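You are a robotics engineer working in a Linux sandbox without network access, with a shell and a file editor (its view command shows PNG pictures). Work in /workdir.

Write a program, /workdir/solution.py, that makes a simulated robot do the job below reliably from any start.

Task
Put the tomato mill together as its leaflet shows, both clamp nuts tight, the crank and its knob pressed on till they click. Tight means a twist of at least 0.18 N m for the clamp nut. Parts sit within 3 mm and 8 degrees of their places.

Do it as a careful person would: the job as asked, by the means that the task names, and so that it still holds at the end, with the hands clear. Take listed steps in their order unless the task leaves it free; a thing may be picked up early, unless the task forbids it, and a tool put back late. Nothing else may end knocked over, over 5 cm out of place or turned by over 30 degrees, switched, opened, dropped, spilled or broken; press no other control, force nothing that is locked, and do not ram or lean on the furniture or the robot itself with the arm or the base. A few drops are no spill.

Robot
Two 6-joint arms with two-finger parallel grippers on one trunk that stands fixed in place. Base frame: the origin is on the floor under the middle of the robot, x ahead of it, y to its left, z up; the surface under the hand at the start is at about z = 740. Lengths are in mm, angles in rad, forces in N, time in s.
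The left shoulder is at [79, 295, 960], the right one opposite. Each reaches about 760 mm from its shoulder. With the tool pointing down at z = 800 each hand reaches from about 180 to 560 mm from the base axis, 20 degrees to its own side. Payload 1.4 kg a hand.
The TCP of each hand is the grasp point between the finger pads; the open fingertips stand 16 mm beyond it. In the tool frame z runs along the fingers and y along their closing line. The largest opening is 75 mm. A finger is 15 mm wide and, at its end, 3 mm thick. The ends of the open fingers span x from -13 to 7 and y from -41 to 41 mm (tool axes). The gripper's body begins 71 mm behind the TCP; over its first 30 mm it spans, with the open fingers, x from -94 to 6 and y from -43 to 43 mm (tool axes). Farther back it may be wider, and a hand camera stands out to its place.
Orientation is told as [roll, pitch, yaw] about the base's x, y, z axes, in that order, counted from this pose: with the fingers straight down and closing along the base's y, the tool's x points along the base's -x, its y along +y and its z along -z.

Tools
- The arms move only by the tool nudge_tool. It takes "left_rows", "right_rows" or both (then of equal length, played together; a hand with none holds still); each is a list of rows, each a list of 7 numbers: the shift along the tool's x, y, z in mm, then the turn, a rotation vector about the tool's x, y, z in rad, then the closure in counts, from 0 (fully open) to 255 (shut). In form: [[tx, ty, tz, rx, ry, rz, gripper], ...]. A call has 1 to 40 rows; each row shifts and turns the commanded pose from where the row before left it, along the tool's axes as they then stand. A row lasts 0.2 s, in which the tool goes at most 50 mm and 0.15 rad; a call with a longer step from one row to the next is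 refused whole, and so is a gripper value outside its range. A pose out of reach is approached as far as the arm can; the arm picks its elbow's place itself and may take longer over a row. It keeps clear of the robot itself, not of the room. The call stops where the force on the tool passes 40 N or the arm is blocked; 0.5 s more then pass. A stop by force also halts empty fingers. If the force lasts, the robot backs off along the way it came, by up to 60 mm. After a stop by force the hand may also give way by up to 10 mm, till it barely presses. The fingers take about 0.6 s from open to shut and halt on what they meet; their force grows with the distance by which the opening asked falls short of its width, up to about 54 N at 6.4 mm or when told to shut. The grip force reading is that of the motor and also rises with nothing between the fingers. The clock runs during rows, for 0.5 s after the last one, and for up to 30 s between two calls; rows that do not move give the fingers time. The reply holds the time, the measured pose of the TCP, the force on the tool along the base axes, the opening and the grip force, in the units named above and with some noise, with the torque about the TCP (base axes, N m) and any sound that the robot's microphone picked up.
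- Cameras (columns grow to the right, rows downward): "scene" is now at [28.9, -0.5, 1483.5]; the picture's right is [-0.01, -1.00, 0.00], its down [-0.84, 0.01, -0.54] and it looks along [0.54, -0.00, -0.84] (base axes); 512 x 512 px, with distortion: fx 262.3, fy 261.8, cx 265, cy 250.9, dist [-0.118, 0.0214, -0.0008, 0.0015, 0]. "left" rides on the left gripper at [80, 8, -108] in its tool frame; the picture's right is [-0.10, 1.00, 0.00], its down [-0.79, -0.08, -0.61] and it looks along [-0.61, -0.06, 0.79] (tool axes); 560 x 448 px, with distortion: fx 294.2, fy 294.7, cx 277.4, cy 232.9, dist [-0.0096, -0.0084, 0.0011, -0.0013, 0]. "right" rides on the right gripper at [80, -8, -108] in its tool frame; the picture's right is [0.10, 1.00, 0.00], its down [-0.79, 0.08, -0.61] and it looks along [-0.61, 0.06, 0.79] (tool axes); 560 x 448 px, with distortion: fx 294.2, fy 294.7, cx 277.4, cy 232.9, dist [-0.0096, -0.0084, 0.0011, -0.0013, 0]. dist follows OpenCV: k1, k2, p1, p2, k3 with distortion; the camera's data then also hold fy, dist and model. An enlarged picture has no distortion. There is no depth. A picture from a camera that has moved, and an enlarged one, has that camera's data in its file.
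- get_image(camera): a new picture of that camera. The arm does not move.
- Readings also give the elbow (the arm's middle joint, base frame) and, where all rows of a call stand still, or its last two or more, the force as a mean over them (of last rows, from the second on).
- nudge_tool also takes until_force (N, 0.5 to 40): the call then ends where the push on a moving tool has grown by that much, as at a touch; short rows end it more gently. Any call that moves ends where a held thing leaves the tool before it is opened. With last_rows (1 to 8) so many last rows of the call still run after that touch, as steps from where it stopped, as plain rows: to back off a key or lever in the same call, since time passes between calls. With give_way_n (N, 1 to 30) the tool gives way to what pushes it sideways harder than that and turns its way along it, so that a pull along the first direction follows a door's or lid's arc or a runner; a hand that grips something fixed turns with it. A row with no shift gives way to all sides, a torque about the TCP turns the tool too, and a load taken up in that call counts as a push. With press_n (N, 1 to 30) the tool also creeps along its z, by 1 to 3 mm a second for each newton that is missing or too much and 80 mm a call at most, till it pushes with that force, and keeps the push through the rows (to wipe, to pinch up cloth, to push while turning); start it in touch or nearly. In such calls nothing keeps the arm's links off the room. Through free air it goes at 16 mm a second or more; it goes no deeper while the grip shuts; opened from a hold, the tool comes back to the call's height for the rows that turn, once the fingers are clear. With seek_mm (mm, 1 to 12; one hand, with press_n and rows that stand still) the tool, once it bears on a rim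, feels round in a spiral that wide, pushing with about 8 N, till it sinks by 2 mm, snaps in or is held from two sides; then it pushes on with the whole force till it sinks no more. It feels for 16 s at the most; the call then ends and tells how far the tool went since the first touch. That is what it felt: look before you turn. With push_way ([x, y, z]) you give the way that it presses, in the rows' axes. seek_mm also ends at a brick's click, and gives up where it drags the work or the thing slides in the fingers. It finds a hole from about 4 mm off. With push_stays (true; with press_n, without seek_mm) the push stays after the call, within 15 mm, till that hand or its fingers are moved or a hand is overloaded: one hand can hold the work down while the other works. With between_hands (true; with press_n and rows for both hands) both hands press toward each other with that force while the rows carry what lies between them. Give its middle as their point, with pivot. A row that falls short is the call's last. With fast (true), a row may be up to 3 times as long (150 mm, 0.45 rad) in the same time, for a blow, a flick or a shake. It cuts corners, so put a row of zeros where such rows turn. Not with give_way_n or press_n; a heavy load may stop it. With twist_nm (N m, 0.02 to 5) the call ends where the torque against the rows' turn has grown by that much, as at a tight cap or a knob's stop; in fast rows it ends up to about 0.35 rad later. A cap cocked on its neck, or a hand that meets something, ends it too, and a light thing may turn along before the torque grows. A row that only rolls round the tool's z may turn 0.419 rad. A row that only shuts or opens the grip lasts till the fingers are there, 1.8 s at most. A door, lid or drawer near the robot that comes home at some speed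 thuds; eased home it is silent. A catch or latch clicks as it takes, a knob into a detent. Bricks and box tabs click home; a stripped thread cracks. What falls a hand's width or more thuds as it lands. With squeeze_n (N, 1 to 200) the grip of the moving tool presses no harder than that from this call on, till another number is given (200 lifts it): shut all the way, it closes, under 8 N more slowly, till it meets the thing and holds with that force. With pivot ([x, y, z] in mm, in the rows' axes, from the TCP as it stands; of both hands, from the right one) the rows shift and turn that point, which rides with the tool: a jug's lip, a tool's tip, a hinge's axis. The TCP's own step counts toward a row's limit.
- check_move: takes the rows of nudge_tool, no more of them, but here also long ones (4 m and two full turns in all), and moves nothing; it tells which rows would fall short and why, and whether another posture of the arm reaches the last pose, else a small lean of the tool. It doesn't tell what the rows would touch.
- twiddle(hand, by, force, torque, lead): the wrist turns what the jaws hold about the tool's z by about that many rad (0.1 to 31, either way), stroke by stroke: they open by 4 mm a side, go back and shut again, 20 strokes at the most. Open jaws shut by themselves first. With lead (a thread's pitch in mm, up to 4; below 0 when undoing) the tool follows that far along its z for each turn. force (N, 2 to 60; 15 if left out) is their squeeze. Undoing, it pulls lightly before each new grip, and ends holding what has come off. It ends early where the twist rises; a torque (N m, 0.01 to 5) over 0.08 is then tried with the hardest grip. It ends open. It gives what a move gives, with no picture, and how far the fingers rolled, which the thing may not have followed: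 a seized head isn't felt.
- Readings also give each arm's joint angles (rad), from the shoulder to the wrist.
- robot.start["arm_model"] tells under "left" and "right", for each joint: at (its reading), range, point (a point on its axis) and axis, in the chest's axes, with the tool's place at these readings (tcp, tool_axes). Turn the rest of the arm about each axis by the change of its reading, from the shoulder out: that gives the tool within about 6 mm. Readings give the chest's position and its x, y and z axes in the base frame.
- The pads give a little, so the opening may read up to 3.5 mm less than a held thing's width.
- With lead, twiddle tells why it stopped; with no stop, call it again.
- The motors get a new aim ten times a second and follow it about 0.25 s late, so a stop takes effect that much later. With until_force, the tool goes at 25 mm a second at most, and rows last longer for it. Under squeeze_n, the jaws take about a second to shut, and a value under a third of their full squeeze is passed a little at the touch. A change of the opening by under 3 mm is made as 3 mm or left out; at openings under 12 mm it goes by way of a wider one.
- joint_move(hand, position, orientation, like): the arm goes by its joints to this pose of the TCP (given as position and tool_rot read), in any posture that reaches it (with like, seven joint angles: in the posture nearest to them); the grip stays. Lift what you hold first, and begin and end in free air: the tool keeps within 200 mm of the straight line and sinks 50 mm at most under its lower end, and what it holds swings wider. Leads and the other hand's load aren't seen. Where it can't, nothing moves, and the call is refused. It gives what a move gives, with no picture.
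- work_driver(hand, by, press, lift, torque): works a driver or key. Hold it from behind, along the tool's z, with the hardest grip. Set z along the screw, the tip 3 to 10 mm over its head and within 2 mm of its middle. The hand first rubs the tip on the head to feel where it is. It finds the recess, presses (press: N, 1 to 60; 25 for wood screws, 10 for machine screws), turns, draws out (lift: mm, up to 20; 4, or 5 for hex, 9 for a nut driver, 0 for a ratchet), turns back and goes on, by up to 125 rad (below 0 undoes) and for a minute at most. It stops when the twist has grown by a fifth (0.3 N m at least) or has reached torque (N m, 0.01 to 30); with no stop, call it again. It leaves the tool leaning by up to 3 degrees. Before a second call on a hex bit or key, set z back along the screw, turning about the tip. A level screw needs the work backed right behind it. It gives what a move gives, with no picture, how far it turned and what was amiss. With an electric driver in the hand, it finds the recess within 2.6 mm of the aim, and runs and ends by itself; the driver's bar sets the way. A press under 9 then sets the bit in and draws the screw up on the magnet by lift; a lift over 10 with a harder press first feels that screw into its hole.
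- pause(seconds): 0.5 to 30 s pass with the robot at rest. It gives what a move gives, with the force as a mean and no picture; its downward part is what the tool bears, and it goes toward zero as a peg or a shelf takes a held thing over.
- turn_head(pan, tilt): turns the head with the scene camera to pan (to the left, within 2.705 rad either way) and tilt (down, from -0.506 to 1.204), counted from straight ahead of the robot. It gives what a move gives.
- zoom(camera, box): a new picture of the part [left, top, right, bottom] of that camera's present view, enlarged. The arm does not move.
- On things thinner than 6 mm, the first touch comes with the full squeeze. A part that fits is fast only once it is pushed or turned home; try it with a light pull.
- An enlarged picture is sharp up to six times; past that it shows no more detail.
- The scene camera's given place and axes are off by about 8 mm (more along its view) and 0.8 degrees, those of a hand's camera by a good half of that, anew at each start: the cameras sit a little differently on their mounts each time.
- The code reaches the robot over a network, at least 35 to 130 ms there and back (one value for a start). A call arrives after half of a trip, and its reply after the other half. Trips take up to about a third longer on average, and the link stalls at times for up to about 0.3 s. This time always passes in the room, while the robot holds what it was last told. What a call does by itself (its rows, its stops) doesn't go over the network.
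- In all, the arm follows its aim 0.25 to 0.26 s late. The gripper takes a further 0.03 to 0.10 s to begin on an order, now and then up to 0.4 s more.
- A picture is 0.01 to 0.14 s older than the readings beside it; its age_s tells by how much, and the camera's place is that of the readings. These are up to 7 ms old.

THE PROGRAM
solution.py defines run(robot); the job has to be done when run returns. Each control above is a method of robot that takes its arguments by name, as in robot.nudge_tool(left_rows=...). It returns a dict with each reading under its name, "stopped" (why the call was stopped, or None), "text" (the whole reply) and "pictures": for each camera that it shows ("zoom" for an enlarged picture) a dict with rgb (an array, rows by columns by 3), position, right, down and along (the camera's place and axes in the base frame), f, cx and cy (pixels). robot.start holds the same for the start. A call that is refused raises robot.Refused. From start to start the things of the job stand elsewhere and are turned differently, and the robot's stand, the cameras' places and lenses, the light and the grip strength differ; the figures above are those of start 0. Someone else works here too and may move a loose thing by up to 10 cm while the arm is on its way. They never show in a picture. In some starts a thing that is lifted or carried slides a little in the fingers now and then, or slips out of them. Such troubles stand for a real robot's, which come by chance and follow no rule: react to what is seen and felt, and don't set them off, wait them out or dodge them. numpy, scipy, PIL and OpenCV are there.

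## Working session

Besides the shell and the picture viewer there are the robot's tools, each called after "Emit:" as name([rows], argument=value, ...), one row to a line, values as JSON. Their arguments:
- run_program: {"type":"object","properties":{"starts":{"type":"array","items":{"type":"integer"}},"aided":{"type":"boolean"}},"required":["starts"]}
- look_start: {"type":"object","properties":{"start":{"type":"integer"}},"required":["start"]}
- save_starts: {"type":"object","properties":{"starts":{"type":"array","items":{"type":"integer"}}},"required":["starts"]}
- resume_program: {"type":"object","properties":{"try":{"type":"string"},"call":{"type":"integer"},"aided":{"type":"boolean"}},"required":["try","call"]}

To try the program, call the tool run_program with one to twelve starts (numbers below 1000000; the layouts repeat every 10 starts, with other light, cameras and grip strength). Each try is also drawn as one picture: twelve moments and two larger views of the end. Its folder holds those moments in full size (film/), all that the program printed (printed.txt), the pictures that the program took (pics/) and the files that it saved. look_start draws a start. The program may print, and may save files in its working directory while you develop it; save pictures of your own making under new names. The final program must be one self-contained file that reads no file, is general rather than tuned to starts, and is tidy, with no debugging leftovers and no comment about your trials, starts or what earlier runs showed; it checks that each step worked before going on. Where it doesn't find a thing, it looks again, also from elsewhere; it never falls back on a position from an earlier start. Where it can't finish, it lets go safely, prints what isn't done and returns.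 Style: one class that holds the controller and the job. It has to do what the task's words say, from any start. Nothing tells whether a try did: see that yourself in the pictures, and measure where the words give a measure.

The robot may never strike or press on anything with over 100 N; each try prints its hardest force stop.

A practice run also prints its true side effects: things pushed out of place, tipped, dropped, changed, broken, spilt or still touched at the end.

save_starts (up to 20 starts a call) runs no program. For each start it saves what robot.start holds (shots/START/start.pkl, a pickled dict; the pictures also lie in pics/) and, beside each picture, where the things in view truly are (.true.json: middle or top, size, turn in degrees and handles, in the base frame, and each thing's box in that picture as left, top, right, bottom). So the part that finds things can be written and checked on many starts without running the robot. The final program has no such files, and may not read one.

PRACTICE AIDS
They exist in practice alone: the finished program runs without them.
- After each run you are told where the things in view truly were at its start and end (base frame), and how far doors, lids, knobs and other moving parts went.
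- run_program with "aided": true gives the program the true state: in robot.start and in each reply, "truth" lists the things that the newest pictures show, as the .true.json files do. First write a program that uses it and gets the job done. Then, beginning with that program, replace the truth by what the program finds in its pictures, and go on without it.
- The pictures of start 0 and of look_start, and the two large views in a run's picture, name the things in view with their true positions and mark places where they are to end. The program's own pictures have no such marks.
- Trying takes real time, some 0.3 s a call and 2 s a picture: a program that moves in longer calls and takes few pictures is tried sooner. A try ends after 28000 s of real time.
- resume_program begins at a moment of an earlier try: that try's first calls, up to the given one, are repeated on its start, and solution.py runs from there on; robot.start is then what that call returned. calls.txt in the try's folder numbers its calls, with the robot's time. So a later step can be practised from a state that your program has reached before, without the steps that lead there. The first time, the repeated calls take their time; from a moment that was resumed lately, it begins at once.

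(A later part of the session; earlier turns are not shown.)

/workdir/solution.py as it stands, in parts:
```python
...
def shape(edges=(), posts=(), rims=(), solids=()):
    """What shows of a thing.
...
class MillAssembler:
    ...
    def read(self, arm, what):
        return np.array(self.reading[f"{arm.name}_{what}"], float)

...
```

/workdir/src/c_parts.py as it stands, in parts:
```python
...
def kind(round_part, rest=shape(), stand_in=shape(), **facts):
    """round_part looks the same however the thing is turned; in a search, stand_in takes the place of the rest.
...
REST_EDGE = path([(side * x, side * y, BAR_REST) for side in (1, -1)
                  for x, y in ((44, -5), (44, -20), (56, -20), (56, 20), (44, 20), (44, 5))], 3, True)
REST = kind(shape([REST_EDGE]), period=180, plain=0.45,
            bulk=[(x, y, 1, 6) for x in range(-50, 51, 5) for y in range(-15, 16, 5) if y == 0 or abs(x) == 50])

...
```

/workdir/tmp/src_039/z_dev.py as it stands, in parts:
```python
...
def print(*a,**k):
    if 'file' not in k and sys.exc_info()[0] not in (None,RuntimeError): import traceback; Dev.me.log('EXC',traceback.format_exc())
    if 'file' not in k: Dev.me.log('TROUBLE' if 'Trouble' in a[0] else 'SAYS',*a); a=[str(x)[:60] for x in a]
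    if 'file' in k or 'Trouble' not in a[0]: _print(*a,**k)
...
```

```bash
cd /workdir && cat src/f_planning.py src/m_robot.py src/n_seeing.py
```

```text
# ---------------------------------------------------------------- reach and room

LEAST_ELBOW = 0.78      # a straighter arm doesn't follow its readings


def hand_spheres(width):
    """Spheres (x, y, z, radius) in the tool's frame that enclose fingers, gripper, camera and wrist."""
    spheres = [(87, 0, -117, 28), (55, 0, -118, 14), (25, 0, -118, 14), (-44, 0, -125, 38), (-44, 0, -160, 38)]
    spheres += [(-80, side * (width / 2 + 10), -60, 11) for side in (-1, 1)]
    spheres += [(x, y, -82, 19) for x in (-10, -33, -56, -79) for y in (-30, 0, 30)]
    spheres += [(x, y, z, 50) for x, y, z in ring(70, -185, -44, 8)[:, :3]]
    for z, back, radius in ((13, -6, 3), (5, -12, 4), (-5, -20, 5), (-20, -30, 7), (-38, -42, 10), (-56, -56, 14)):
        spheres += [(x, side * (width / 2 + radius * 0.8), z, radius)
                    for x in np.linspace(7 - radius, back, 4) for side in (-1, 1)]
    return np.array(spheres, float)


def part_spheres(part, hold):
    """Spheres round the underside of a part that has this pose in the tool's frame."""
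    points = np.vstack([ring(radius - 3, 3, count=12)[:, :3] + (x, y, 0) for x, y, radius, _ in part.bulk])
    return np.c_[apply(hold, points), np.full(len(points), 3.0)]


def bulk_at(part, pose):
    """The part's enclosing cylinders in the world."""
    return np.c_[apply(pose, part.bulk[:, :3] * (1, 1, 0))[:, :2], part.bulk[:, 2], part.bulk[:, 3] + pose[2, 3]]


def clearance(tools, spheres, obstacles):
    """For each of a stack of tool poses, the least gap between the spheres and the obstacles."""
    gaps = []
    for tool in tools:
        centres = apply(tool, spheres[:, :3])
        aside = np.linalg.norm(centres[:, None, :2] - obstacles[:, :2], axis=2) - obstacles[:, 2]
        above = centres[:, 2:] - obstacles[:, 3]
        gap = np.where((aside > 0) & (above > 0), np.hypot(aside, above), np.maximum(aside, above)).min(1)
        gap = np.minimum(gap, np.maximum(centres[:, 0] - 160, centres[:, 2] - 900))     # the robot's own plate
        gap[0] = min(gap[0], centres[0, 2] - TABLE - 15)                                # the camera over the table
        gap[:7] = np.minimum(gap[:7], centres[:7, 2] - TABLE)                           # and the fingers' heels
        gaps.append((gap - spheres[:, 3]).min())
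    return np.array(gaps)


def level_gap(bulk, obstacles):
    """The least gap between two sets of cylinders as seen from above."""
    return (np.linalg.norm(bulk[:, None, :2] - obstacles[:, :2], axis=2) - bulk[:, 2:3] - obstacles[:, 2]).min()


def joint_room(arm, tools):
    """For a stack of true tool poses, how far (rad) the nearest joint is from its limit."""
    shoulder = pose_of(arm.chain.points[0])
    plain = shoulder @ inverse(displaced(shoulder, arm.errors[12:])) @ tools @ pose_of(-arm.errors[6:9])
    angles = rough_joints(arm.chain, plain)
    low, high = arm.chain.limits.T + np.abs(arm.errors[:6]) * [[1], [-1]] + [[0.06], [-0.06]]
    low[2] = LEAST_ELBOW
    return np.minimum(angles - low, high - angles).min(-1)


def grasp_at(part, place, yaw, tilt):
    """The tool's pose for gripping a part whose foot is at this place."""
    axes, ahead = tool_axes(yaw, tilt), 5 * np.clip(tilt / (25 * DEG), -1, 1)
    tip = place + UP * (part.grip + (6.5 - abs(ahead)) * abs(np.sin(tilt)))
    return pose_of(tip - axes @ (ahead, 0, 16), axes)


def tab_grasp(side, tilt):
    """The tool's pose in the bowl's frame for gripping one of its two tabs from outside."""
    return grasp_at(KINDS["bowl"], np.array([side * 106.0, 0, 0]), (side + 1) * np.pi / 2, tilt)


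def raised(tools, height):
    return tools + np.outer([0, 0, height, 0], [0, 0, 0, 1])


def grasp_costs(arm, tools, rise, spheres, obstacles):
    """How awkward each of these grasps is, coming down on it from `rise` above; infinite if it can't be."""
    room = np.minimum(joint_room(arm, tools), joint_room(arm, raised(tools, rise)))
    costs, able = np.full(len(tools), np.inf), np.flatnonzero(room > 0)
    gaps = clearance(tools[able], spheres, obstacles)
    roll = rough_joints(arm.chain, tools[able])[:, 5]
    tightness = 30 * np.maximum(0.2 - room[able], 0) + np.maximum(20 - gaps, 0)
    costs[able] = np.where(gaps > 5, 4 * roll ** 2 + tightness, np.inf)
    return costs


def drawn_in(arm, tool):
    """The pose itself, or the nearest one toward the shoulder that the arm can take."""
    inward = unit((arm.chain.points[0] - tool[:3, 3]) * (1, 1, 0))
    for k in range(25):
        pose = displaced(tool, np.r_[3 * k * inward, k * DEG * np.cross(UP, inward)])
        if joint_room(arm, pose) > 0:
            break
    return pose


def joint_route(chain, stations, pace=34.0):
    """Postures, one a row, that lead through these ones with the joints turning evenly."""
    route = []
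    for start, end in zip(stations, stations[1:]):
        poses = [forward(chain, posture)[0] for posture in np.linspace(start, end, 7)]
        steps = np.array([step_between(a, b) for a, b in zip(poses, poses[1:])])
        longest = max(np.linalg.norm(steps[:, :3], axis=1).max(), 280 * np.linalg.norm(steps[:, 3:], axis=1).max())
        route += list(np.linspace(start, end, int(6 * longest / pace) + 2)[1:])
    return route


# ---------------------------------------------------------------- the robot and its job

WORK_PLACE = upright((400, 0, TABLE), -90 * DEG)    # here each hand reaches one stud from straight above
SAG = 0.7               # over the mill, the hands hang this much lower than their models have it
FREE_LAG = np.r_[[2.0] * 3, [0.5 * DEG] * 3]        # how far friction alone keeps the tool from its aim
STIFFNESS = np.array([80e3, 80e3, 80e3, 10e3, 10e3, 10e3])      # of the joints, in N mm to the rad
STROKE = 109 * DEG      # how far the wrist turns to either side
CARRY = 45.0            # parts are carried at least this high, over the food on the table
ATTEMPTS = 8            # for each step
NUT_TWISTS = (0.28, 0.4, 0.4)       # N m at which a nut's last strokes end, well over the 0.18 that count as tight


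class MillAssembler:
    """The controller of both arms, and the job.  A step that has failed raises RuntimeError."""

    def __init__(self, robot):
        self.robot = robot
        self.reading = robot.start
        self.head = SimpleNamespace(errors=np.zeros(6), first_view=None, lens=None, bare=None, fresh=[])
        self.sightings = []
        # A thing's pose and origin (where it was picked up) are in the world, its hold is in the tool's frame,
        # and its seat and in_bowl (where it has been put) are in the bowl's frame.  A doubtful thing has been
        # dropped or missed, and gets a close look before each grip.
        self.things = {name: SimpleNamespace(name=name, kind=name.split()[0], part=KINDS[name.split()[0]], pose=None,
                                             origin=None, hold=None, seat=None, in_bowl=None,
                                             doubtful=False, catches=0, turned=0.0, clicked=False, done=False)
                       for name in ("bowl", "disc", "paddle", "bar", "bush", "nut 1", "nut 2", "crank", "knob")}
        self.bowl, *self.parts = self.things.values()
        self.work_place = WORK_PLACE
        self.rest = None
        chest = pose_of(self.reading["chest position"], nearest_rotation(np.array(self.reading["chest axes"]).T))
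        self.arms = []
        for name, side in zip(HANDS, (1, -1)):
            arm = SimpleNamespace(name=name, side=side, errors=np.zeros(len(ARM_SPREAD)), closure=0, held=None,
                                  parked=False, chain=make_chain(self.reading["arm_model"][name], chest))
            arm.aim = self.read_pose(arm)
            arm.mount = arm.given_mount = inverse(arm.aim) @ camera_pose(self.reading["pictures"][name])
            self.arms.append(arm)

    # ------------------------------------------------------------ readings

    def read(self, arm, what):
        return np.array(self.reading[f"{arm.name}_{what}"], float)

    def read_pose(self, arm):
        roll, pitch, yaw = self.read(arm, "tool_rot")
        axes = rotation([0, 0, yaw]) @ rotation([0, pitch, 0]) @ rotation([roll, 0, 0]) @ FINGERS_DOWN
        return pose_of(self.read(arm, "position"), axes)

    def angles(self, arm, read_pose=None):
        """The joint angles, taken from the pose as read, which is steadier than their own readings."""
        rough = self.read(arm, "joint angles")[JOINTS]
        fine = solve_joints(arm.chain, self.read_pose(arm) if read_pose is None else read_pose, rough)
        return rough if fine is None else fine

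    def tool(self, arm, read_pose=None):
        """Where the tool truly is."""
        return true_forward(arm.chain, arm.errors, self.angles(arm, read_pose))[0]

    def width(self, arm):
        return float(self.read(arm, "gripper_width"))

    def grips(self, arm, thing):
        return -thing.part.give < self.width(arm) - thing.part.width < 3

    # ------------------------------------------------------------ moving

    def posture(self, arm, tool):
        angles = solve_joints(arm.chain, tool, errors=arm.errors)
        if angles is None or (angles < arm.chain.limits[:, 0]).any() or (angles > arm.chain.limits[:, 1]).any():
            raise RuntimeError(f"the {arm.name} hand can't reach {tool[:3, 3].round()}")
        return angles

    def pushing(self, arm, tool, force):
        """The posture to aim at so that the tool, held up at this pose, pushes with this force."""
        posture = self.posture(arm, tool)
        return posture + np.asarray(force) @ forward(arm.chain, posture)[1][:3] / STIFFNESS

    def send(self, arm, postures, **options):
        """Aims the joints at these postures, one a row.  Gives False if a twist that was asked for ends it."""
        arm.parked, aims, most_turn = False, [arm.aim], 0.43 if options.get("fast") else 0.145
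        for posture in postures:
            step = step_between(aims[-1], forward(arm.chain, posture)[0])
            count = int(max(np.linalg.norm(step[:3]) / 48, np.linalg.norm(step[3:]) / most_turn)) + 1
            aims += [displaced(aims[-1], step * (k + 1) / count) for k in range(count)]
        steps = [inverse(start) @ end for start, end in zip(aims, aims[1:])]
        rows = [np.r_[step[:3, 3], rotation_vector(step[:3, :3])].round(6).tolist() + [arm.closure] for step in steps]
        for first in range(0, len(rows), 40):
            self.reading = self.robot.nudge_tool(**{f"{arm.name}_rows": rows[first:first + 40]}, **options)
            stop = self.reading["stopped"]
            arm.aim = self.read_pose(arm) if stop else aims[min(first + 40, len(rows))]
            if stop and "twist_nm" in options and "torque" in stop:
                return False
            if stop:
                raise RuntimeError(f"the {arm.name} hand was {stop}")
        return True

    def set_fingers(self, arm, width, **options):
        arm.closure = int(round(255 * np.clip(1 - width / 75, 0, 1)))
        self.reading = self.robot.nudge_tool(**{f"{arm.name}_rows": [[0] * 6 + [arm.closure]]}, **options)

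    def nudge(self, arm, steps, **options):
        """Displaces the aim by each of these steps in turn, all counted from where it is now."""
        aim = self.tool(arm, arm.aim)
        return self.send(arm, [self.posture(arm, displaced(aim, np.asarray(step, float))) for step in steps], **options)

    def glide(self, arm, goal, pace=12.0, gain=1.0):
        """Moves the aim in a straight line by as much as the tool is off the goal."""
        step = gain * step_between(self.tool(arm), goal)
        count = int(max(np.linalg.norm(step[:3]), 150 * np.linalg.norm(step[3:])) / pace) + 1
        self.nudge(arm, [step * (k + 1) / count for k in range(count)])

    def lift(self, arm, height):
        self.glide(arm, displaced(drawn_in(arm, raised(self.tool(arm), height)), -self.lag(arm)), 8)

    def twist(self, arm, angle, pace, **options):
        """Turns the tool about the upright through its grasp point, by `pace` rad a row."""
        turns = np.linspace(0, angle, int(abs(angle) / pace) + 2)[1:]
        return self.nudge(arm, [(0, 0, 0, 0, 0, turn) for turn in turns], fast=pace > 0.15, **options)

    def lag(self, arm):
        """The step from the tool to its aim."""
        return step_between(self.tool(arm), self.tool(arm, arm.aim))

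    def ease_off(self, arm):
        """Takes the aim back to the tool, so that the arm pushes on nothing."""
        self.send(arm, joint_route(arm.chain, [self.angles(arm, arm.aim), self.angles(arm)], 12))

    def trim_aim(self, arm):
        """Corrects the reckoning of the aim: in free air, it is never far from the tool."""
        read = self.read_pose(arm)
        arm.aim = displaced(read, np.clip(step_between(read, arm.aim), -FREE_LAG, FREE_LAG))

    def settle(self, arm, goal, within=1.0, tries=4):
        """Works off what the joints' friction has left of the way to the goal."""
        for _ in range(tries):
            miss = step_between(self.tool(arm), goal)
            if np.linalg.norm(miss[:3]) < within:
                break
            self.glide(arm, goal, gain=min(0.9, 4 / np.linalg.norm(miss[:3])))

    def obstacles(self, *without):
        """Cylinders round all that stands on the table, but for these things."""
        return np.vstack([[(0, 0, 1, 0)] if self.rest is None else bulk_at(REST, self.rest)] + [
            bulk_at(thing.part, thing.pose) for thing in self.things.values()
            if thing.pose is not None and thing.hold is None and all(thing is not other for other in without)])

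    def travel(self, arm, goal):
        """Takes the hand to the goal through free air, over whatever stands in the way."""
        start, first = self.tool(arm, arm.aim), self.angles(arm, arm.aim)
        spheres, obstacles = hand_spheres(self.width(arm)), self.obstacles()
        if arm.held:
            spheres = np.vstack([spheres, part_spheres(arm.held.part, arm.held.hold)])
        wanted = min(22.0, *(clearance([start, goal], spheres, obstacles) - 2))
        for height in (0, 850, 890, 930, 970, 1010):
            over = [drawn_in(arm, raised(end, height - end[2, 3])) for end in (start, goal) if end[2, 3] < height]
            route = joint_route(arm.chain, [first] + [self.posture(arm, pose) for pose in [*over, goal]])
            tools = [true_forward(arm.chain, arm.errors, posture)[0] for posture in route]
            if clearance(tools, spheres, obstacles).min() >= wanted:
                break
        before = [first, *route][-2]
        route[-1:] = [before + share * (route[-1] - before) for share in (0.65, 0.92, 1.0)]
        self.send(arm, route)
        self.trim_aim(arm)

    def park(self, arm):
        """Takes the hand aside, out of the other's way and out of the head's view."""
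        if not arm.parked:
            self.travel(arm, pose_of((250, 450 * arm.side, 1000), tool_axes(30 * DEG * arm.side)))
            arm.parked = True

    def other(self, arm):
        return self.arms[arm is self.arms[0]]

    # ------------------------------------------------------------ seeing

    def picture(self, camera, box=None):
        if box is None:
            return self.robot.get_image(camera=camera)["pictures"][camera]
        return self.robot.zoom(camera=camera, box=box)["pictures"]["zoom"]

    def look(self, arm, box=None):
        """A view from a hand's camera; it also tells the tool's pose and the fingers that are in the way."""
        picture = self.picture(arm.name, box)
        angles = self.angles(arm, camera_pose(picture) @ inverse(arm.given_mount))
        tool = true_forward(arm.chain, arm.errors, angles)[0]
        view = make_view(picture, tool @ arm.mount)
        view.angles, view.tool, view.fingers = angles, tool, [fingers(self.width(arm), tool)]
        if arm.held:
            arm.held.pose = tool @ arm.held.hold
        return view

    def close_up(self, arm, points):
        """An enlarged view of these points from a hand's camera."""
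        return self.look(arm, box_around(lens_at(arm.lens, self.tool(arm) @ arm.mount), points, arm.lens.clear.shape))

    def covers(self, view, thing):
        """All that may hide some of the thing in this view."""
        return view.fingers + [(other.part.form, other.pose) for other in self.things.values()
                               if other is not thing and other.pose is not None]

    def head_view(self, points):
        """An enlarged view of these points from the head."""
        lens = lens_at(self.head.lens, displaced(self.head.lens.pose, self.head.errors))
        view = make_view(self.picture("scene", box_around(lens, points, self.head.lens.clear.shape)), lens.pose)
        view.fingers = [fingers(self.width(arm), self.tool(arm)) for arm in self.arms]
        return view

    def overview(self):
        """The whole table as the head sees it, put together from enlargements."""
        for arm in self.arms:
            self.park(arm)
        view = mosaic([self.head_view([(x + dx, y + dy, TABLE) for dx in (-150, 150) for dy in (-165, 165)])
                       for x in (350, 620) for y in (290, 0, -290)])
        view.fingers = []
        return view

    def identify(self, view, area, things, however=False):
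        """Gives poses to those of these things that the view shows within the area, upright or however they lie."""
        found = []
        for name in sorted({thing.kind for thing in things}):
            ways = [(part, 0) for part in [KINDS[name]] + LIES.get(name, [])]
            if name == "bar":
                ways = [(KINDS[name], BAR_REST), (KINDS[name], BAR_REST / 2)] + ways
            found += [(score, name, part, pose) for part, height in (ways if however else ways[:1])
                      for score, pose in find(view, name, part, area, TABLE + height)]
        for _, name, part, pose in sorted(found, key=lambda entry: -entry[0]):
            taken = any(np.linalg.norm(thing.pose[:2, 3] - pose[:2, 3]) < 21
                        for thing in self.things.values() if thing.pose is not None and thing.in_bowl is None)
            waiting = [thing for thing in things if thing.kind == name and thing.pose is None]
            if waiting and not taken:
                waiting[0].pose, waiting[0].part = pose, part

    def survey(self):
        """Finds the bowl and all loose parts anew.  One that isn't seen has no pose afterwards."""
        view, head = self.overview(), self.head
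        if head.first_view is None:
            head.first_view = view
        head.first_view.pose = view.pose
        loose = [thing for thing in self.things.values() if thing.in_bowl is None]
        for thing in loose:
            thing.pose, thing.part = None, KINDS[thing.kind]
        self.identify(view, SEARCH_AREA, loose)
        if self.bowl.pose is None:
            raise RuntimeError("the bowl isn't to be seen")
        self.place_bowl(along_handle(view, self.bowl.pose))
        self.track_mill(view, 3)
        self.track_rest(view)
        known = np.vstack([self.obstacles(), (*self.bowl.pose[:2, 3], 92, TABLE + 111)])
        head.fresh = fresh_spots(head.first_view, view, known)
        head.bare = open_table(view, self.obstacles(*self.mill()))

    def track_rest(self, view):
        """The wooden rest lies under the bar at first.  Once it shows, its own outline tells where it is."""
        bar = self.things["bar"]
        if bar.pose is not None and bar.origin is None:
            self.rest = raised(bar.pose, TABLE - bar.pose[2, 3])
        if self.rest is not None:
            pose, score = best_match(view, REST.form, self.rest, 45, turns_within(REST, 30))
            if score > REST.plain:
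                self.rest = pose

    def look_down_on(self, arm, place):
        """Takes the hand to where its camera sees this place from above.  Tells if it reaches there."""
        axes = tool_axes(-60 * DEG * arm.side, 10 * DEG)
        tool = drawn_in(arm, pose_of((*(place[:2] + 0.4 * (TABLE + 150 - place[2]) * axes[:2, 0]), TABLE + 210), axes))
        if joint_room(arm, tool) <= 0:
            return False
        self.park(self.other(arm))
        self.set_fingers(arm, 75)
        self.travel(arm, tool)
        return True

    def search_table(self, thing, places, radius):
        """Looks for a part round these places with the hands' cameras, until it is found."""
        for x, y, _ in places:
            arm = self.arms[int(y < self.bowl.pose[1, 3])]
            if thing.pose is None and self.look_down_on(arm, np.array([x, y, TABLE])):
                self.learn(arm, self.look(arm))
                view = self.close_up(arm, ring(radius + 20, TABLE)[:, :3] + (x, y, 0))
                self.identify(view, (x - radius, x + radius, y - radius, y + radius), [thing], True)
                self.track_rest(view)

    def search_seat(self, thing):
        """Looks whether a part that was on its way into the mill is in its seat, or has caught above it."""
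        seat, part = self.bowl.pose @ thing.seat, thing.part
        arm = self.arms[int(seat[1, 3] < 0)]
        if not self.look_down_on(arm, seat[:3, 3]):
            return
        view = self.look(arm)
        self.track_mill(view)
        pose, score = max((best_match(view, part.form, raised(self.bowl.pose @ thing.seat, height), 3,
                                      turns_within(part, 12), self.covers(view, thing))
                           for height in np.arange(0, part.entry + 1, 2)), key=lambda match: match[1])
        if score > 0.8 * part.plain:
            self.note_in_bowl(thing, pose)

    def search(self, thing):
        """Finds out where and how a part lies that has been dropped, or that the head doesn't see."""
        radius = 90 if thing.kind in ("bar", "crank") else 45
        supposed = [] if thing.pose is None else [thing.pose[:3, 3]]
        thing.pose, thing.doubtful = None, True
        self.search_table(thing, supposed, radius)
        if thing.pose is None and thing.seat is not None:
            self.search_seat(thing)
        self.search_table(thing, self.head.fresh, radius)
        self.search_table(thing, [self.bowl.pose[:3, 3] + (130, aside, 0) for aside in (60, -60)], 90)
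        if thing.pose is None:
            raise RuntimeError(f"the {thing.kind} isn't to be found")

    def place_bowl(self, pose):
        """Notes where the bowl stands, and with it all that is fitted to it."""
        self.bowl.pose = upright((*pose[:2, 3], TABLE + SAG), yaw_of(pose))
        for thing in self.things.values():
            if thing.in_bowl is not None:
                thing.pose = self.bowl.pose @ thing.in_bowl

    def learn(self, arm, view, reaches=(8,)):
        """Refines the arm's model from where a view of its camera shows the table's grain."""
        head, play, sighting = self.head, np.zeros(6), None
        for reach in reaches:
            head.first_view.pose = displaced(head.lens.pose, head.errors)
            view.pose = displaced(view.tool, play) @ arm.mount
            pairs = grain_matches(table_grain(view, view.fingers), table_grain(head.first_view), reach)
            if len(pairs):
                sighting = SimpleNamespace(
                    hand=HANDS.index(arm.name), angles=view.angles, play=play, lens=lens_at(view, None),
                    pixels=project(view, pairs[:, 0]), head_pixels=project(head.first_view, pairs[:, 1]))
                adjust(head, self.arms, self.sightings + [sighting])
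                play = sighting.play
            view.tool = true_forward(arm.chain, arm.errors, view.angles)[0]
            view.pose, view.fingers = view.tool @ arm.mount, [fingers(self.width(arm), view.tool)]
        if sighting:
            self.sightings.append(sighting)
        return sighting is not None

    def calibrate(self, arm):
        """Learns where the hand and its camera truly are, by looking at the table from several poses."""
        self.park(self.other(arm))
        views = []
        for x, y, z, yaw, tilt in ((330, 230, 940, -20, 0), (330, 130, 940, -100, 5), (380, 70, 935, -40, 0),
                                   (360, 60, 940, 30, 5), (380, 130, 945, -45, 30), (480, 180, 945, -35, 15)):
            self.travel(arm, pose_of((x, y * arm.side, z), tool_axes(yaw * arm.side * DEG, tilt * DEG)))
            views.append(self.look(arm))
        arm.lens = views[0]
        arm.mount = true_mount(views, arm.given_mount, self.width(arm))
        learnt = 0
        for view in views:
            view.tool = true_forward(arm.chain, arm.errors, view.angles)[0]
            view.fingers = [fingers(self.width(arm), view.tool)]
            learnt += self.learn(arm, view, (50, 6))
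        if learnt < 4:
            raise RuntimeError(f"the {arm.name} hand's camera doesn't make out the table")

    def spot(self, view, thing, reach, turn=0.0):
        """Where a thing stands, within reach (mm) and turn (degrees) of where it is expected, and how well it shows."""
        part, covers = thing.part, self.covers(view, thing)
        pose, _ = best_match(view, part.form, thing.pose, reach, turns_within(part, turn), covers)
        return refine(view, part.form, pose, [2, 2, 0, 0, 0, 2 * DEG * bool(part.period)], covers)

    def line_up(self, view, things, point, reach, turn=0.0, within=np.inf):
        """Fits several things as one, or only what they have within a distance of a point.

        The fit's `change` takes their expected poses to the seen ones.
        """
        rows = np.vstack([np.hstack(outline(thing.part.form, thing.pose, view.pose[:3, 3], self.covers(view, thing)))
                          for thing in things]) - np.r_[point, 0, 0, 0]
        form = shape([rows[np.linalg.norm(rows[:, :3], axis=1) < within]])
        pose, _ = best_match(view, form, pose_of(point), reach, np.arange(-turn, turn + 0.5) * DEG)
        fit = refine(view, form, pose, [2, 2, 0, 0, 0, 2 * DEG * bool(turn)])
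        fit.change = fit.pose @ pose_of(-point)
        return fit

    def mill(self):
        return [self.bowl] + [thing for thing in self.things.values() if thing.in_bowl is not None]

    def track_mill(self, view, reach=10.0, turn=5):
        """Corrects where the bowl stands, by all that a wide view shows of the mill."""
        fit = self.line_up(view, self.mill(), self.bowl.pose[:3, 3], reach, turn)
        if fit.share < 0.22:
            raise RuntimeError("the bowl isn't where it was")
        self.place_bowl(fit.change @ self.bowl.pose)

    def check_hold(self, arm, view):
        """Measures how the held part sits in the fingers.  Tells if it shows there."""
        thing, part = arm.held, arm.held.part
        local = SimpleNamespace(**{**vars(view), "pose": arm.mount})
        covers = [fingers(self.width(arm), np.eye(4))]
        turns = turns_within(part, 24 if thing.kind == "crank" else 3)
        pose, _ = max((best_match(local, part.form, raised(thing.hold, z), 5, turns, covers)
                       for z in range(-4, 7, 2)), key=lambda match: match[1])
        fit = refine(local, part.form, pose, [2, 1, 2, 0.7 * DEG, 2 * DEG, 3 * DEG * bool(part.period)], covers)
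        if fit.share > 0.35:
            thing.hold, thing.pose = fit.pose, view.tool @ fit.pose
        return fit.share > 0.35
```

```bash
cd /workdir && cat src/o_handling.py
```

```text
    # ------------------------------------------------------------ choosing grasps

    def plan_carry(self, part, start, goals, arms, tilts, rise, at_start, at_goal, more_grasps=()):
        """The easiest way to take a part from a pose to one of the goals in one grip, or None.

        It is to come down on its goal from `rise` above; at_start and at_goal are the obstacles there.
        """
        best, spheres = None, hand_spheres(part.width + part.gape)
        places = np.array([*part.grasps, *more_grasps], float)
        places[:, 2] = np.maximum(places[:, 2], TABLE - start[2, 3] - part.grip)    # no lower than the table
        for arm in arms:
            for tilt in tilts:
                if best and 0.4 * abs(tilt) > best.cost:
                    continue
                grasps = np.array([grasp_at(part, place[:3], place[3] * DEG, tilt * DEG) for place in places])
                picks = grasp_costs(arm, start @ grasps, part.height - part.grip + 15, spheres, at_start)
                picks += np.abs(places) @ (1, 1, 6, 0)
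                for goal in goals if np.isfinite(picks).any() else ():
                    puts = grasp_costs(arm, goal @ grasps, rise, spheres, at_goal)
                    i, j = [(picks + puts).argmin()] * 2 if part.keyed else (picks.argmin(), puts.argmin())
                    cost = picks[i] + puts[j] + 0.4 * abs(tilt)
                    if cost < (best.cost if best else np.inf):
                        best = SimpleNamespace(arm=arm, cost=cost, pick=start @ grasps[i],
                                               goal=goal @ grasps[j] @ inverse(grasps[i]))
        return best

    def plan_onward(self, thing, start, obstacles):
        """The carry from this pose into the mill or, for a part that has toppled, back toward its foot."""
        part = thing.part
        if part.righted is not None:
            return self.plan_carry(part, start, [start @ part.righted], self.arms, part.tilts, 25, obstacles, obstacles)
        goals, arms = self.seats(thing, start)
        return self.plan_carry(part, start, goals, arms, part.tilts, part.entry + 38, obstacles,
                               bulk_at(self.bowl.part, self.work_place))

    def room_at(self, part, pose, obstacles):
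        """How far a part at this pose is from the obstacles, and from all else that isn't bare table."""
        bulk = bulk_at(part, pose)
        bare = sample(self.head.bare, (bulk[:, :2] - MAP_CORNER)[:, ::-1]) - bulk[:, 2]
        return min(level_gap(bulk, obstacles), bare.min() + 15)

    def plan_move(self, thing, goal, *without):
        """The carry to another pose on the table, supposing that these other things were gone, or None."""
        part, around = thing.part, self.obstacles(thing, *without)
        return self.plan_carry(part, thing.pose, [goal], self.arms, ANY_TILT, 25, around, around, part.spare_grasps)

    def free_spots(self, thing, keep_free):
        """Poses on the table at which there is room for this part, as (rank, pose), the best first."""
        part, around = thing.part, np.vstack([self.obstacles(thing), keep_free])
        turns, enough = ((0, -40, 40), 25) if part.righted is None else ((0, -40, 40, -80, 80), 45)
        spots = []
        for x, y, turn in product(range(260, 521, 20), range(-380, 381, 20), turns if part.period > 90 else [0]):
            pose = upright((x, y, TABLE), yaw_of(thing.pose) + turn * DEG)
            gap, way = self.room_at(part, pose, around), np.linalg.norm(pose[:2, 3] - thing.pose[:2, 3])
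            if gap > enough - 15:
                arms = self.seats(thing, pose)[1]
                stretch = min(np.linalg.norm(pose[:2, 3] - arm.chain.points[0, :2]) for arm in arms)
                spots.append((0.2 * way + max(stretch - 370, 0) + 2 * max(65 - gap, 0) + 500 * (gap < enough), pose))
        return sorted(spots, key=lambda spot: spot[0])

    def plan_detour(self, thing, keep_free):
        """A carry to a free spot of the table from which the part can go onward, or None."""
        later = np.vstack([self.obstacles(thing, *self.mill()), bulk_at(self.bowl.part, self.work_place)])
        plans = []
        for rank, pose in self.free_spots(thing, keep_free) if self.plan_move(thing, thing.pose) else ():
            onward = self.plan_onward(thing, pose, later)
            plan = onward and self.plan_move(thing, pose)
            if plan:
                plans.append((plan.cost + onward.cost + 0.1 * rank, plan))
            if len(plans) == 6:
                break
        return min(plans, key=lambda entry: entry[0])[1] if plans else None

    # ------------------------------------------------------------ picking up and putting down

    def grip(self, thing, plan):
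        """Takes hold of a part where it stands."""
        arm, part, expected = plan.arm, thing.part, thing.pose
        self.park(self.other(arm))
        self.set_fingers(arm, part.width + part.gape)
        self.travel(arm, drawn_in(arm, raised(plan.pick, part.height - part.grip + 40)))
        view = self.look(arm)
        self.learn(arm, view)
        fit = self.spot(view, thing, 14, 6)
        if fit.share < 0.27:
            thing.doubtful = True
            raise RuntimeError(f"the {thing.kind} isn't where it was")
        thing.pose = fit.pose
        grasp = thing.pose @ inverse(expected) @ plan.pick
        self.glide(arm, raised(grasp, part.height - part.grip + 6))
        self.glide(arm, raised(grasp, 1.5), 8)
        self.settle(arm, grasp)
        self.set_fingers(arm, 0)
        if not self.grips(arm, thing):
            raise RuntimeError(f"the fingers missed the {thing.kind}")
        thing.hold = inverse(self.tool(arm)) @ thing.pose
        thing.hold[1, 3] = (inverse(plan.pick) @ expected)[1, 3]    # the fingers have centred it
        arm.held = thing

    def pick(self, thing, plan):
        self.grip(thing, plan)
        thing.origin = thing.pose
        self.lift(plan.arm, CARRY)

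    def put_down(self, arm, goal):
        thing = arm.held
        self.travel(arm, drawn_in(arm, raised(goal @ inverse(thing.hold), CARRY)))
        self.check_hold(arm, self.close_up(arm, self.extent(thing, self.tool(arm) @ thing.hold)))
        tool = goal @ inverse(thing.hold)
        self.glide(arm, raised(tool, 3), 8)
        self.glide(arm, raised(tool, -3), 3)
        self.let_go(arm)
        thing.pose = upright(np.r_[thing.pose[:2, 3], goal[2, 3]], yaw_of(thing.pose))

    def carry(self, thing, plan):
        self.pick(thing, plan)
        self.put_down(plan.arm, plan.goal)

    def set_aside(self, thing, keep_free):
        """Carries a part to a free spot of the table.  What keeps the fingers from it is moved away first."""
        for _ in range(2):
            if not self.plan_move(thing, thing.pose):
                self.clear_around(thing)
        plan = self.plan_detour(thing, keep_free)
        if not plan:
            raise RuntimeError(f"the {thing.kind} can't be set aside")
        self.carry(thing, plan)

    def clear_around(self, thing):
        """Moves a neighbour, or the bowl, without which the fingers would get at this part."""
        for other in self.loose_parts():
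            if other is not thing and self.plan_move(thing, thing.pose, other):
                plan = self.plan_detour(other, np.array([(*thing.pose[:2, 3], 130, 0)]))
                if plan:
                    self.carry(other, plan)
                    return
        obstacles = self.obstacles(*self.mill())
        goals = sorted((shifted(self.bowl.pose, way) for way in ring(70, 0, count=16)[:, :3]),
                       key=lambda goal: -np.linalg.norm(goal[:2, 3] - thing.pose[:2, 3]))
        for goal in goals[:8] if self.plan_move(thing, thing.pose, *self.mill()) else ():
            footprint = np.vstack([bulk_at(self.bowl.part, goal), (*goal[:2, 3], 92, 0)])
            if level_gap(footprint, obstacles) > 0 and len(self.plan_pull(goal)[2]) > 7:
                self.pull_bowl(goal)
                return
        raise RuntimeError(f"there is no way to get at the {thing.kind}")

    def let_go(self, arm):
        """Eases off, opens the fingers and draws them up clear of the part."""
        thing, tool = arm.held, self.tool(arm)
        self.ease_off(arm)
        self.set_fingers(arm, thing.part.width + 14)
        thing.pose, thing.hold, arm.held = tool @ thing.hold, None, None
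        if thing.part.righted is not None:
            tool = tool @ pose_of((0, 0, -25))
            self.glide(arm, tool)
        self.glide(arm, raised(tool, thing.part.height - thing.part.grip + 15))

    def free_hand(self, arm):
        """Leaves the hand empty and clear after a step that has failed."""
        thing = arm.held
        if thing and self.width(arm) < 4:
            thing.pose = thing.hold = thing.in_bowl = arm.held = None
            thing.doubtful = True
        if arm.held and thing.in_bowl is not None:
            self.let_go(arm)
        elif arm.held:
            self.ease_off(arm)
            self.lift(arm, 50)
            self.put_down(arm, thing.origin)
        elif not arm.parked:
            self.ease_off(arm)
            self.set_fingers(arm, min(self.width(arm) + 18, 50), squeeze_n=200)
            self.lift(arm, 45)

    @staticmethod
    def extent(thing, pose):
        """Points that frame a part with a little to spare."""
        return apply(pose, np.vstack([ring(radius + 5, z, count=8)[:, :3] + (x, y, 0)
                                      for x, y, radius, top in thing.part.bulk for z in (-4, top + 3)]))

    # ------------------------------------------------------------ bringing the bowl within reach

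    def bowl_track(self, goal):
        """The poses through which the bowl slides to a goal."""
        step = step_between(self.bowl.pose, goal)
        count = int(max(np.linalg.norm(step[:3]) / 7, abs(step[5]) / 0.05)) + 2
        return np.array([displaced(self.bowl.pose, step * share) for share in np.linspace(0, 1, count)])

    def plan_pull(self, goal):
        """The arm, its grasp of a tab and the part of the bowl's track that bring the bowl farthest."""
        track, spheres, obstacles, options = self.bowl_track(goal), hand_spheres(50), self.obstacles(*self.mill()), []
        for arm in self.arms:
            for side in (-1, 1):
                for tilt in range(10, 46, 5):
                    grasp = tab_grasp(side, tilt * DEG)
                    costs = grasp_costs(arm, track @ grasp, 45, spheres, obstacles)
                    count = np.isinf(np.r_[costs, np.inf]).argmax()
                    options.append((count, -costs[:count].max(initial=0) - 0.2 * tilt, arm, grasp))
        count, _, arm, grasp = max(options, key=lambda option: option[:2])
        return arm, grasp, track[1:count]

    def pull_bowl(self, goal):
        """Takes the bowl by a tab and slides it to the goal, or as far that way as one hand can."""
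        arm, grasp, track = self.plan_pull(goal)
        if not len(track):
            raise RuntimeError("neither hand can pull the bowl")
        self.park(self.other(arm))
        self.set_fingers(arm, 50)
        self.travel(arm, raised(self.bowl.pose @ grasp, 45))
        for height in (14, 0):
            self.track_mill(self.look(arm))
            self.glide(arm, raised(self.bowl.pose @ grasp, height))
        self.settle(arm, self.bowl.pose @ grasp, 1.2)
        self.set_fingers(arm, 0)
        if not self.grips(arm, self.bowl):
            raise RuntimeError("the fingers missed the bowl's tab")
        self.send(arm, [self.posture(arm, tool) for tool in raised(track @ grasp, 8)])
        self.send(arm, [self.posture(arm, raised(self.tool(arm), TABLE + grasp[2, 3] - self.tool(arm)[2, 3]))] * 2)
        self.place_bowl(self.tool(arm) @ inverse(grasp))
        self.set_fingers(arm, 50)
        self.lift(arm, 50)
        self.track_mill(self.look(arm), 25, 12)
```

```bash
cd /workdir && cat src/p_fitting.py src/q_job.py
```

```text
    # ------------------------------------------------------------ setting a part into the mill

    def over_seat(self, thing, height=0.0):
        """The tool's pose that has the held part this high above its seat."""
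        return raised(self.bowl.pose @ thing.seat, height) @ inverse(thing.hold)

    def height(self, arm):
        return (self.tool(arm) @ arm.held.hold - self.bowl.pose @ arm.held.seat)[2, 3]

    def seat_view(self, arm):
        """A close view of the held part together with its seat."""
        thing = arm.held
        around = apply(self.bowl.pose @ thing.seat, ring(20, 0)[:, :3])
        return self.close_up(arm, np.vstack([self.extent(thing, self.tool(arm) @ thing.hold), around]))

    def hover(self, arm):
        """Brings the held part over its seat, and measures both in one picture."""
        thing, part = arm.held, arm.held.part
        self.travel(arm, self.over_seat(thing, part.entry + 38))
        wide = self.look(arm)
        if thing.kind == "bar":     # it hides both studs from the hand, so the head tells how the bowl is turned
            self.track_mill(self.head_view(self.extent(self.bowl, self.bowl.pose)))
        self.track_mill(wide, turn=0 if thing.kind == "bar" else 5)
        view = self.seat_view(arm)
        if not self.check_hold(arm, view):
            raise RuntimeError(f"the {thing.kind} doesn't sit in the fingers as it should")
        mouth, into_bowl = apply(self.bowl.pose @ thing.seat, UP * part.entry), inverse(self.bowl.pose)
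        if part.peg:
            fit = self.line_up(view, [self.things[part.peg]], mouth, 3, within=16)
            if fit.share > 0.45:
                thing.seat = into_bowl @ fit.change @ self.bowl.pose @ thing.seat
        for guide in (self.things[name] for name in part.guides):
            fit = self.line_up(view, [guide], mouth, 3)
            if fit.share > 0.35:
                self.note_in_bowl(guide, fit.change @ guide.pose)

    def take_aim(self, arm):
        """Corrects where the seat lies under the part, by what still shows beside it.

        For a part that keeps catching, it aims a little to another side each time.
        """
        thing, seat = arm.held, (self.bowl.pose @ arm.held.seat)[:3, 3]
        if thing.part.guides:
            fit = self.line_up(self.seat_view(arm), [self.things[name] for name in thing.part.guides], seat, 3.5)
        else:
            fit = self.line_up(self.look(arm), [other for other in self.mill() if other is not thing], seat, 3.5)
        if fit.share > 0.3:
            aside = rotation(UP * 2.4 * thing.catches)[:, 0] * 1.5 * (thing.catches > 1)
            self.place_bowl(shifted(fit.change @ self.bowl.pose, aside))

    def sink(self, arm):
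        """Lowers the part in small steps, keeping it over its seat, until it bears on something."""
        thing, part = arm.held, arm.held.part
        for _ in range(30):
            height, pressure = self.height(arm), -self.lag(arm)[2]
            if pressure > 7 or height < -6:
                return
            if thing.kind == "bush" and height < 17:
                thing.seat[:2, 3] = self.things["bar"].in_bowl[:2, 3]
            miss = step_between(self.tool(arm) @ thing.hold, self.bowl.pose @ thing.seat)
            free = height > part.entry - 0.5 or thing.kind == "bar" and height > 17
            step = np.clip(miss, -3 * FREE_LAG, 3 * FREE_LAG) * (0.6 if free else 0.4) * (1, 1, 0, 0.4, 0.4, 1)
            if height > part.entry - 3 or free and height < 22:
                step[2] = -2 if np.linalg.norm(miss[:2]) < 0.9 or not free else -0.6
            else:
                step[2] = -min(5, 9 - pressure)
            self.nudge(arm, [step])

    def stir(self, arm):
        """Leans the part lightly on what it has caught on and pushes it round a spiral.  Tells if it has dropped."""
        thing, caught = arm.held, self.height(arm)
        base, turn = self.over_seat(thing, caught), (0.8 if thing.kind == "bar" else 4) * DEG
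        down, vigour = thing.part.weight - 3, 1.4 if thing.kind in ("bar", "nut") else 1.0
        for laps in (0, 2, 4) if caught > thing.part.loose + 3 else (0,):
            postures = []
            for angle in (laps * 8 + np.arange(16)) * 45 * DEG:
                force = 0.4 + 0.04 * vigour * angle
                tool = displaced(base, np.r_[0, 0, 0, 0, 0, force * turn * np.sin(1.5 * angle)])
                postures.append(self.pushing(arm, tool, (force * np.cos(angle), force * np.sin(angle), down)))
            self.send(arm, postures + [self.pushing(arm, base, (0, 0, down))])
            if self.height(arm) < caught - 2:
                break
        dropped = self.height(arm) < caught - 2
        self.send(arm, [self.posture(arm, self.over_seat(thing, self.height(arm) - 3))])
        return dropped

    def lower(self, arm):
        """Works the held part down as far as it slides by itself.  Tells if that is far enough."""
        thing, before = arm.held, arm.held.catches
        for _ in range(8):
            self.sink(arm)
            if self.height(arm) > thing.part.loose + 1.5 and self.stir(arm):
                continue
            if self.height(arm) < thing.part.loose + 3:
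                return self.height(arm) > -6
            thing.catches += 1
            if thing.catches == before + 3:
                break
            self.send(arm, [self.posture(arm, self.over_seat(thing, self.height(arm) + rise)) for rise in (4, 9)])
            self.take_aim(arm)
        return False

    def set_in(self, arm):
        """Brings the held part onto its seat; where it catches, draws it out and measures anew."""
        thing = arm.held
        if thing.part.seat < 100:
            self.travel(arm, drawn_in(arm, self.over_seat(thing, 150 - thing.part.seat)))
            self.track_mill(self.look(arm))
        for _ in range(3):
            self.hover(arm)
            self.glide(arm, self.over_seat(thing, thing.part.entry + 11))
            self.glide(arm, self.over_seat(thing, thing.part.entry + 4), 6)
            self.take_aim(arm)
            if self.lower(arm):
                self.note_in_bowl(thing, self.tool(arm) @ thing.hold)
                return
            self.lift(arm, thing.part.entry + 15 - self.height(arm))
        raise RuntimeError(f"the {thing.kind} won't go down to its seat")

    def note_in_bowl(self, thing, pose):
        thing.in_bowl = inverse(self.bowl.pose) @ pose
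        self.place_bowl(self.bowl.pose)

    def inspect(self, arm, thing):
        """Makes sure that a part which has been let go shows in its seat."""
        self.note_in_bowl(thing, upright((self.bowl.pose @ thing.seat)[:3, 3], yaw_of(thing.pose)))
        self.lift(arm, 15)
        view = self.look(arm)
        self.track_mill(view)
        fit = self.spot(view, thing, 6, 9)
        miss = np.linalg.norm(fit.pose[:2, 3] - thing.pose[:2, 3])
        if fit.share < 0.3 or miss > (8 if thing.kind == "knob" else 3.5):
            thing.in_bowl, thing.doubtful = None, True
            raise RuntimeError(f"the {thing.kind} doesn't show in its seat")
        self.note_in_bowl(thing, fit.pose)

    # ------------------------------------------------------------ the clamp nuts

    def steady_bowl(self, arm):
        """Holds the bowl by the tab on this arm's side."""
        grasp = self.bowl.pose @ tab_grasp(-arm.side, 35 * DEG)
        self.set_fingers(arm, 50)
        self.travel(arm, grasp @ pose_of((0, 0, -45)))
        self.glide(arm, grasp)
        self.settle(arm, grasp)
        self.set_fingers(arm, 0, squeeze_n=25)
        if not self.grips(arm, self.bowl):
            raise RuntimeError("the fingers missed the bowl's tab")

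    def release_bowl(self, arm):
        self.ease_off(arm)
        self.set_fingers(arm, 50, squeeze_n=200)
        self.glide(arm, self.tool(arm) @ pose_of((0, 0, -45)))

    def roll(self, arm):
        """How far the tool is turned from facing straight out from the shoulder."""
        tool = self.tool(arm)
        away = tool[:3, 3] - arm.chain.points[0]
        return wrapped(yaw_of(tool) + np.pi - np.arctan2(away[1], away[0]))

    def regrip(self, arm, nut, gap, back):
        """Lets go of a nut that is `gap` above its seat, turns the hand back by at most so much, and grips again."""
        self.set_fingers(arm, 42)
        self.twist(arm, min(back, STROKE - self.roll(arm)), 0.28)
        self.trim_aim(arm)
        place = apply(self.bowl.pose @ nut.seat, UP * (gap + 1.5))
        self.settle(arm, grasp_at(nut.part, place, yaw_of(self.tool(arm)) + np.pi, 0), 1.5, 2)
        self.set_fingers(arm, 0)
        if not self.grips(arm, nut):
            raise RuntimeError("the fingers missed the nut")

    def screw_down(self, arm, nut):
        """Turns the gripped nut down its stud, stroke by stroke, until several in a row end at the full twist."""
        self.nudge(arm, [(0, 0, -3 - self.lag(arm)[2], 0, 0, 0)])
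        self.steady_bowl(self.other(arm))
        stops = 0
        for _ in range(22):
            before = self.roll(arm)
            pace = 0.07 if stops else 0.28 if 3 < nut.turned < 28 else 0.14
            free = self.twist(arm, -STROKE - before, pace, twist_nm=NUT_TWISTS[stops])
            nut.turned += before - self.roll(arm)
            gap = max(nut.part.loose - PITCH * nut.turned / (2 * np.pi), 0)
            if not free and gap > 1.5:      # it sticks on the way down, so it is backed off and not forced
                back = min(1.0, STROKE - self.roll(arm))
                self.twist(arm, back, 0.14)
                nut.turned -= back
            self.ease_off(arm)
            stops = 0 if free or gap > 1.5 else stops + 1
            if stops == len(NUT_TWISTS):
                self.release_bowl(self.other(arm))
                return
            self.regrip(arm, nut, gap, STROKE if stops else 2 * STROKE)
        raise RuntimeError("the nut doesn't come tight")

    # ------------------------------------------------------------ the push fits

    def press_home(self, arm, thing):
        """Pushes straight down, harder and harder, until the part clicks."""
        start, trim, heard = self.tool(arm), np.zeros(3), False
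        way = -UP - 0.08 * self.bowl.pose[:3, :2] @ thing.seat[:2, 3] / CRANK_ARM     # to between the bowl's legs
        for force in (6, 10, 13, 16, 19, 22, 25, 28, 28):
            self.send(arm, [self.pushing(arm, pose_of(self.tool(arm)[:3, 3], start[:3, :3]), force * way + trim)] * 3)
            if heard:
                break
            heard = any(word in str(self.reading.get("heard")) for word in ("snap", "click"))
            thing.clicked |= heard
            trim += 0.3 * (force * way + self.read(arm, "mean force"))
        self.ease_off(arm)
        if not thing.clicked:
            raise RuntimeError(f"the {thing.kind} doesn't click home")

    # ------------------------------------------------------------ the job

    def get_ready(self):
        self.reading = self.robot.turn_head(pan=0.0, tilt=1.05)
        picture = self.picture("scene")
        self.head.lens = make_view(picture, camera_pose(picture))
        self.survey()
        for arm in self.arms:
            self.calibrate(arm)
        self.survey()

    def seats(self, thing, start):
        """The poses in the mill that will do for a part that comes from this one, and the hands that may fit it."""
        height, paddle, crank = KINDS[thing.kind].seat, self.things["paddle"].in_bowl, self.things["crank"].in_bowl
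        seats, arms = [upright((0, 0, height))], self.arms
        if thing.kind == "nut":
            twin = self.things["nut 2" if thing.name == "nut 1" else "nut 1"]
            if twin.in_bowl is not None:
                on_left = twin.in_bowl[0, 3] > 0
            else:
                on_left = start[1, 3] > (0 if twin.pose is None else twin.pose[1, 3])
            seats, arms = [upright((-STUD if on_left else STUD, 0, height))], [arms[not on_left]]
        elif thing.kind == "knob":
            place = (0, -CRANK_ARM) if crank is None else apply(crank, (CRANK_ARM, 0, 0))[:2]
            seats = [upright((*place, height))]
        elif thing.kind == "crank":
            skewed = 0 if paddle is None else wrapped(yaw_of(paddle) + 90 * DEG, 60 * DEG)
            seats = [upright((0, 0, height), skewed - 90 * DEG)]
        elif thing.kind in ("paddle", "bar"):
            seats = [upright((0, 0, height), (turn + 90 * (thing.kind == "paddle")) * DEG) for turn in (0, 180)]
        return [self.work_place @ seat for seat in seats], arms

    def loose_parts(self):
        """The parts that have been found and aren't in the mill, the nearest first."""
        return sorted((thing for thing in self.parts if thing.pose is not None and thing.in_bowl is None),
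                      key=lambda thing: thing.pose[0, 3])

    def make_room(self):
        """Sets aside a part that lies in the bowl's way, or out of the fingers' reach beside it.  Tells if any did."""
        self.work_place, track = WORK_PLACE, self.bowl_track(WORK_PLACE)
        lane = np.vstack([[(*pose[:2, 3], 100, 0) for pose in track], (*WORK_PLACE[:2, 3], 115, 0),
                          bulk_at(self.bowl.part, WORK_PLACE) + (0, 0, 20, 0)])
        with_handle = np.vstack([lane] + [(*apply(pose, (0, 150, 0))[:2], 45, 0) for pose in track])
        for thing in self.loose_parts():
            swept, bulk = with_handle if thing.kind == "paddle" else lane, bulk_at(thing.part, thing.pose)
            if level_gap(bulk, swept) < min(5, level_gap(bulk, lane[:1])):
                if thing.doubtful:
                    self.search(thing)
                self.set_aside(thing, swept)
                return True
        return False

    def bring_bowl(self):
        """Sees to it that the bowl stands near enough to the work place."""
        looked = True
        for _ in range(20):
            miss = step_between(self.bowl.pose, WORK_PLACE)
            if np.linalg.norm(miss[:2]) < 22 and abs(miss[5]) < 9 * DEG:
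                self.work_place = self.bowl.pose
                return
            if self.make_room():
                looked = False
            elif looked:
                self.pull_bowl(WORK_PLACE)
            else:
                self.survey()
                looked = True
        raise RuntimeError("the bowl won't come to the work place")

    def bring_to_seat(self, thing):
        """Takes a part to its seat in the mill, and gives the arm, which still holds it.

        If need be, it first sets the part down elsewhere, or stands it up.
        """
        for _ in range(8):
            self.bring_bowl()
            if thing.in_bowl is None and (thing.pose is None or thing.doubtful):
                self.search(thing)
            if thing.in_bowl is not None:
                return self.take_up_again(thing)
            standing, obstacles = thing.part.righted is None, self.obstacles(thing)
            plan = self.plan_onward(thing, thing.pose, obstacles)
            if plan and standing:
                self.pick(thing, plan)
                thing.seat = inverse(self.work_place) @ plan.goal
                self.set_in(plan.arm)
                return plan.arm
            if plan and (thing.kind == "bar" or self.room_at(thing.part, thing.pose, obstacles) > 25):
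                self.carry(thing, plan)
            else:
                self.set_aside(thing, bulk_at(self.bowl.part, self.work_place) + (0, 0, 20, 0))
        raise RuntimeError(f"there is no grip in which to fit the {thing.kind}")

    def take_up_again(self, thing):
        """Grips a part that was left half fitted, and sees that it is down on its seat.  Gives the arm."""
        part, bowl = thing.part, bulk_at(self.bowl.part, self.bowl.pose)
        plan = self.plan_carry(part, thing.pose, [thing.pose], self.arms, part.tilts, part.entry + 15, bowl, bowl)
        if not plan:
            raise RuntimeError(f"the {thing.kind} is out of reach")
        self.grip(thing, plan)
        if thing.kind != "bar":
            thing.seat = upright(thing.seat[:3, 3], yaw_of(inverse(self.bowl.pose) @ thing.pose))
        if not thing.turned and not self.lower(plan.arm):
            thing.in_bowl = None
            raise RuntimeError(f"the {thing.kind} won't go down to its seat")
        return plan.arm

    def fit(self, thing):
        """One step of the leaflet."""
        arm = self.bring_to_seat(thing)
        if thing.kind == "nut":
            self.screw_down(arm, thing)
        elif thing.part.clicks:
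            self.press_home(arm, thing)
        self.let_go(arm)
        self.inspect(arm, thing)
        thing.done = True

    def recover(self):
        """Empties both hands and takes them out of the way."""
        for arm in sorted(self.arms, key=lambda arm: arm.held is None):
            self.free_hand(arm)
        for arm in self.arms:
            self.park(arm)

    def persist(self, step, *arguments):
        """Carries out a step; where it fails, clears the hands, looks afresh and tries again.  Tells if it worked."""
        for attempt in range(ATTEMPTS):
            try:
                if attempt:
                    self.recover()
                    self.survey()
                step(*arguments)
                return True
            except Exception as trouble:
                print(f"Trouble: {trouble}.")
        return False

    def assemble(self):
        if self.persist(self.get_ready):
            for thing in self.parts:
                if not self.persist(self.fit, thing):
                    break
        self.persist(self.recover)
        undone = [thing.name for thing in self.parts if not thing.done]
        print(f"Not fitted: {', '.join(undone)}." if undone else "The tomato mill is assembled.")


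def run(robot):
    MillAssembler(robot).assemble()
```

```bash
cd /workdir && python3 - <<'EOF'
import re
p='src/c_parts.py'
s=open(p).read()
old='''REST = kind(shape([REST_EDGE]), period=180, plain=0.45,
'''
new='''# The rest counts as lower than it is, so that the fingers may come right down to its top.
REST = kind(shape([REST_EDGE]), period=180, plain=0.45,
'''
assert old in s
open(p,'w').write(s.replace(old,new))
EOF
./build.sh && grep -n "truth\|open(\|pickle\|start0\|debug" solution.py; python3 - <<'EOF'
import ast,re
s=open('/workdir/solution.py').read()
t=ast.parse(s)
names=[]
for n in ast.walk(t):
    if isinstance(n,(ast.FunctionDef,)): names.append(n.name)
for n in t.body:
    if isinstance(n,ast.Assign):
        for tt in n.targets:
            if isinstance(tt,ast.Name): names.append(tt.id)
for n in names:
    if len(re.findall(r'\b'+n+r'\b',s))<2: print('unused',n)
print([m for m in re.findall(r'sighting\.miss',s)])
print(max(len(l) for l in s.splitlines()))
EOF
grep -n "\.miss" src/z_dev.py exp/*.py | head
```

```text
1943 solution.py
unused lean_of
unused __init__
['sighting.miss']
120
src/z_dev.py:69:        s.log('  learn',r and (len(x.pixels),round(x.miss,2),fmt(x.play*D6,2))); return r
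src/z_dev.py:77:        super().sink(arm); s.log('  SUNK',arm.held.name,'height %.1f'%s.height(arm),s.miss(arm))
```

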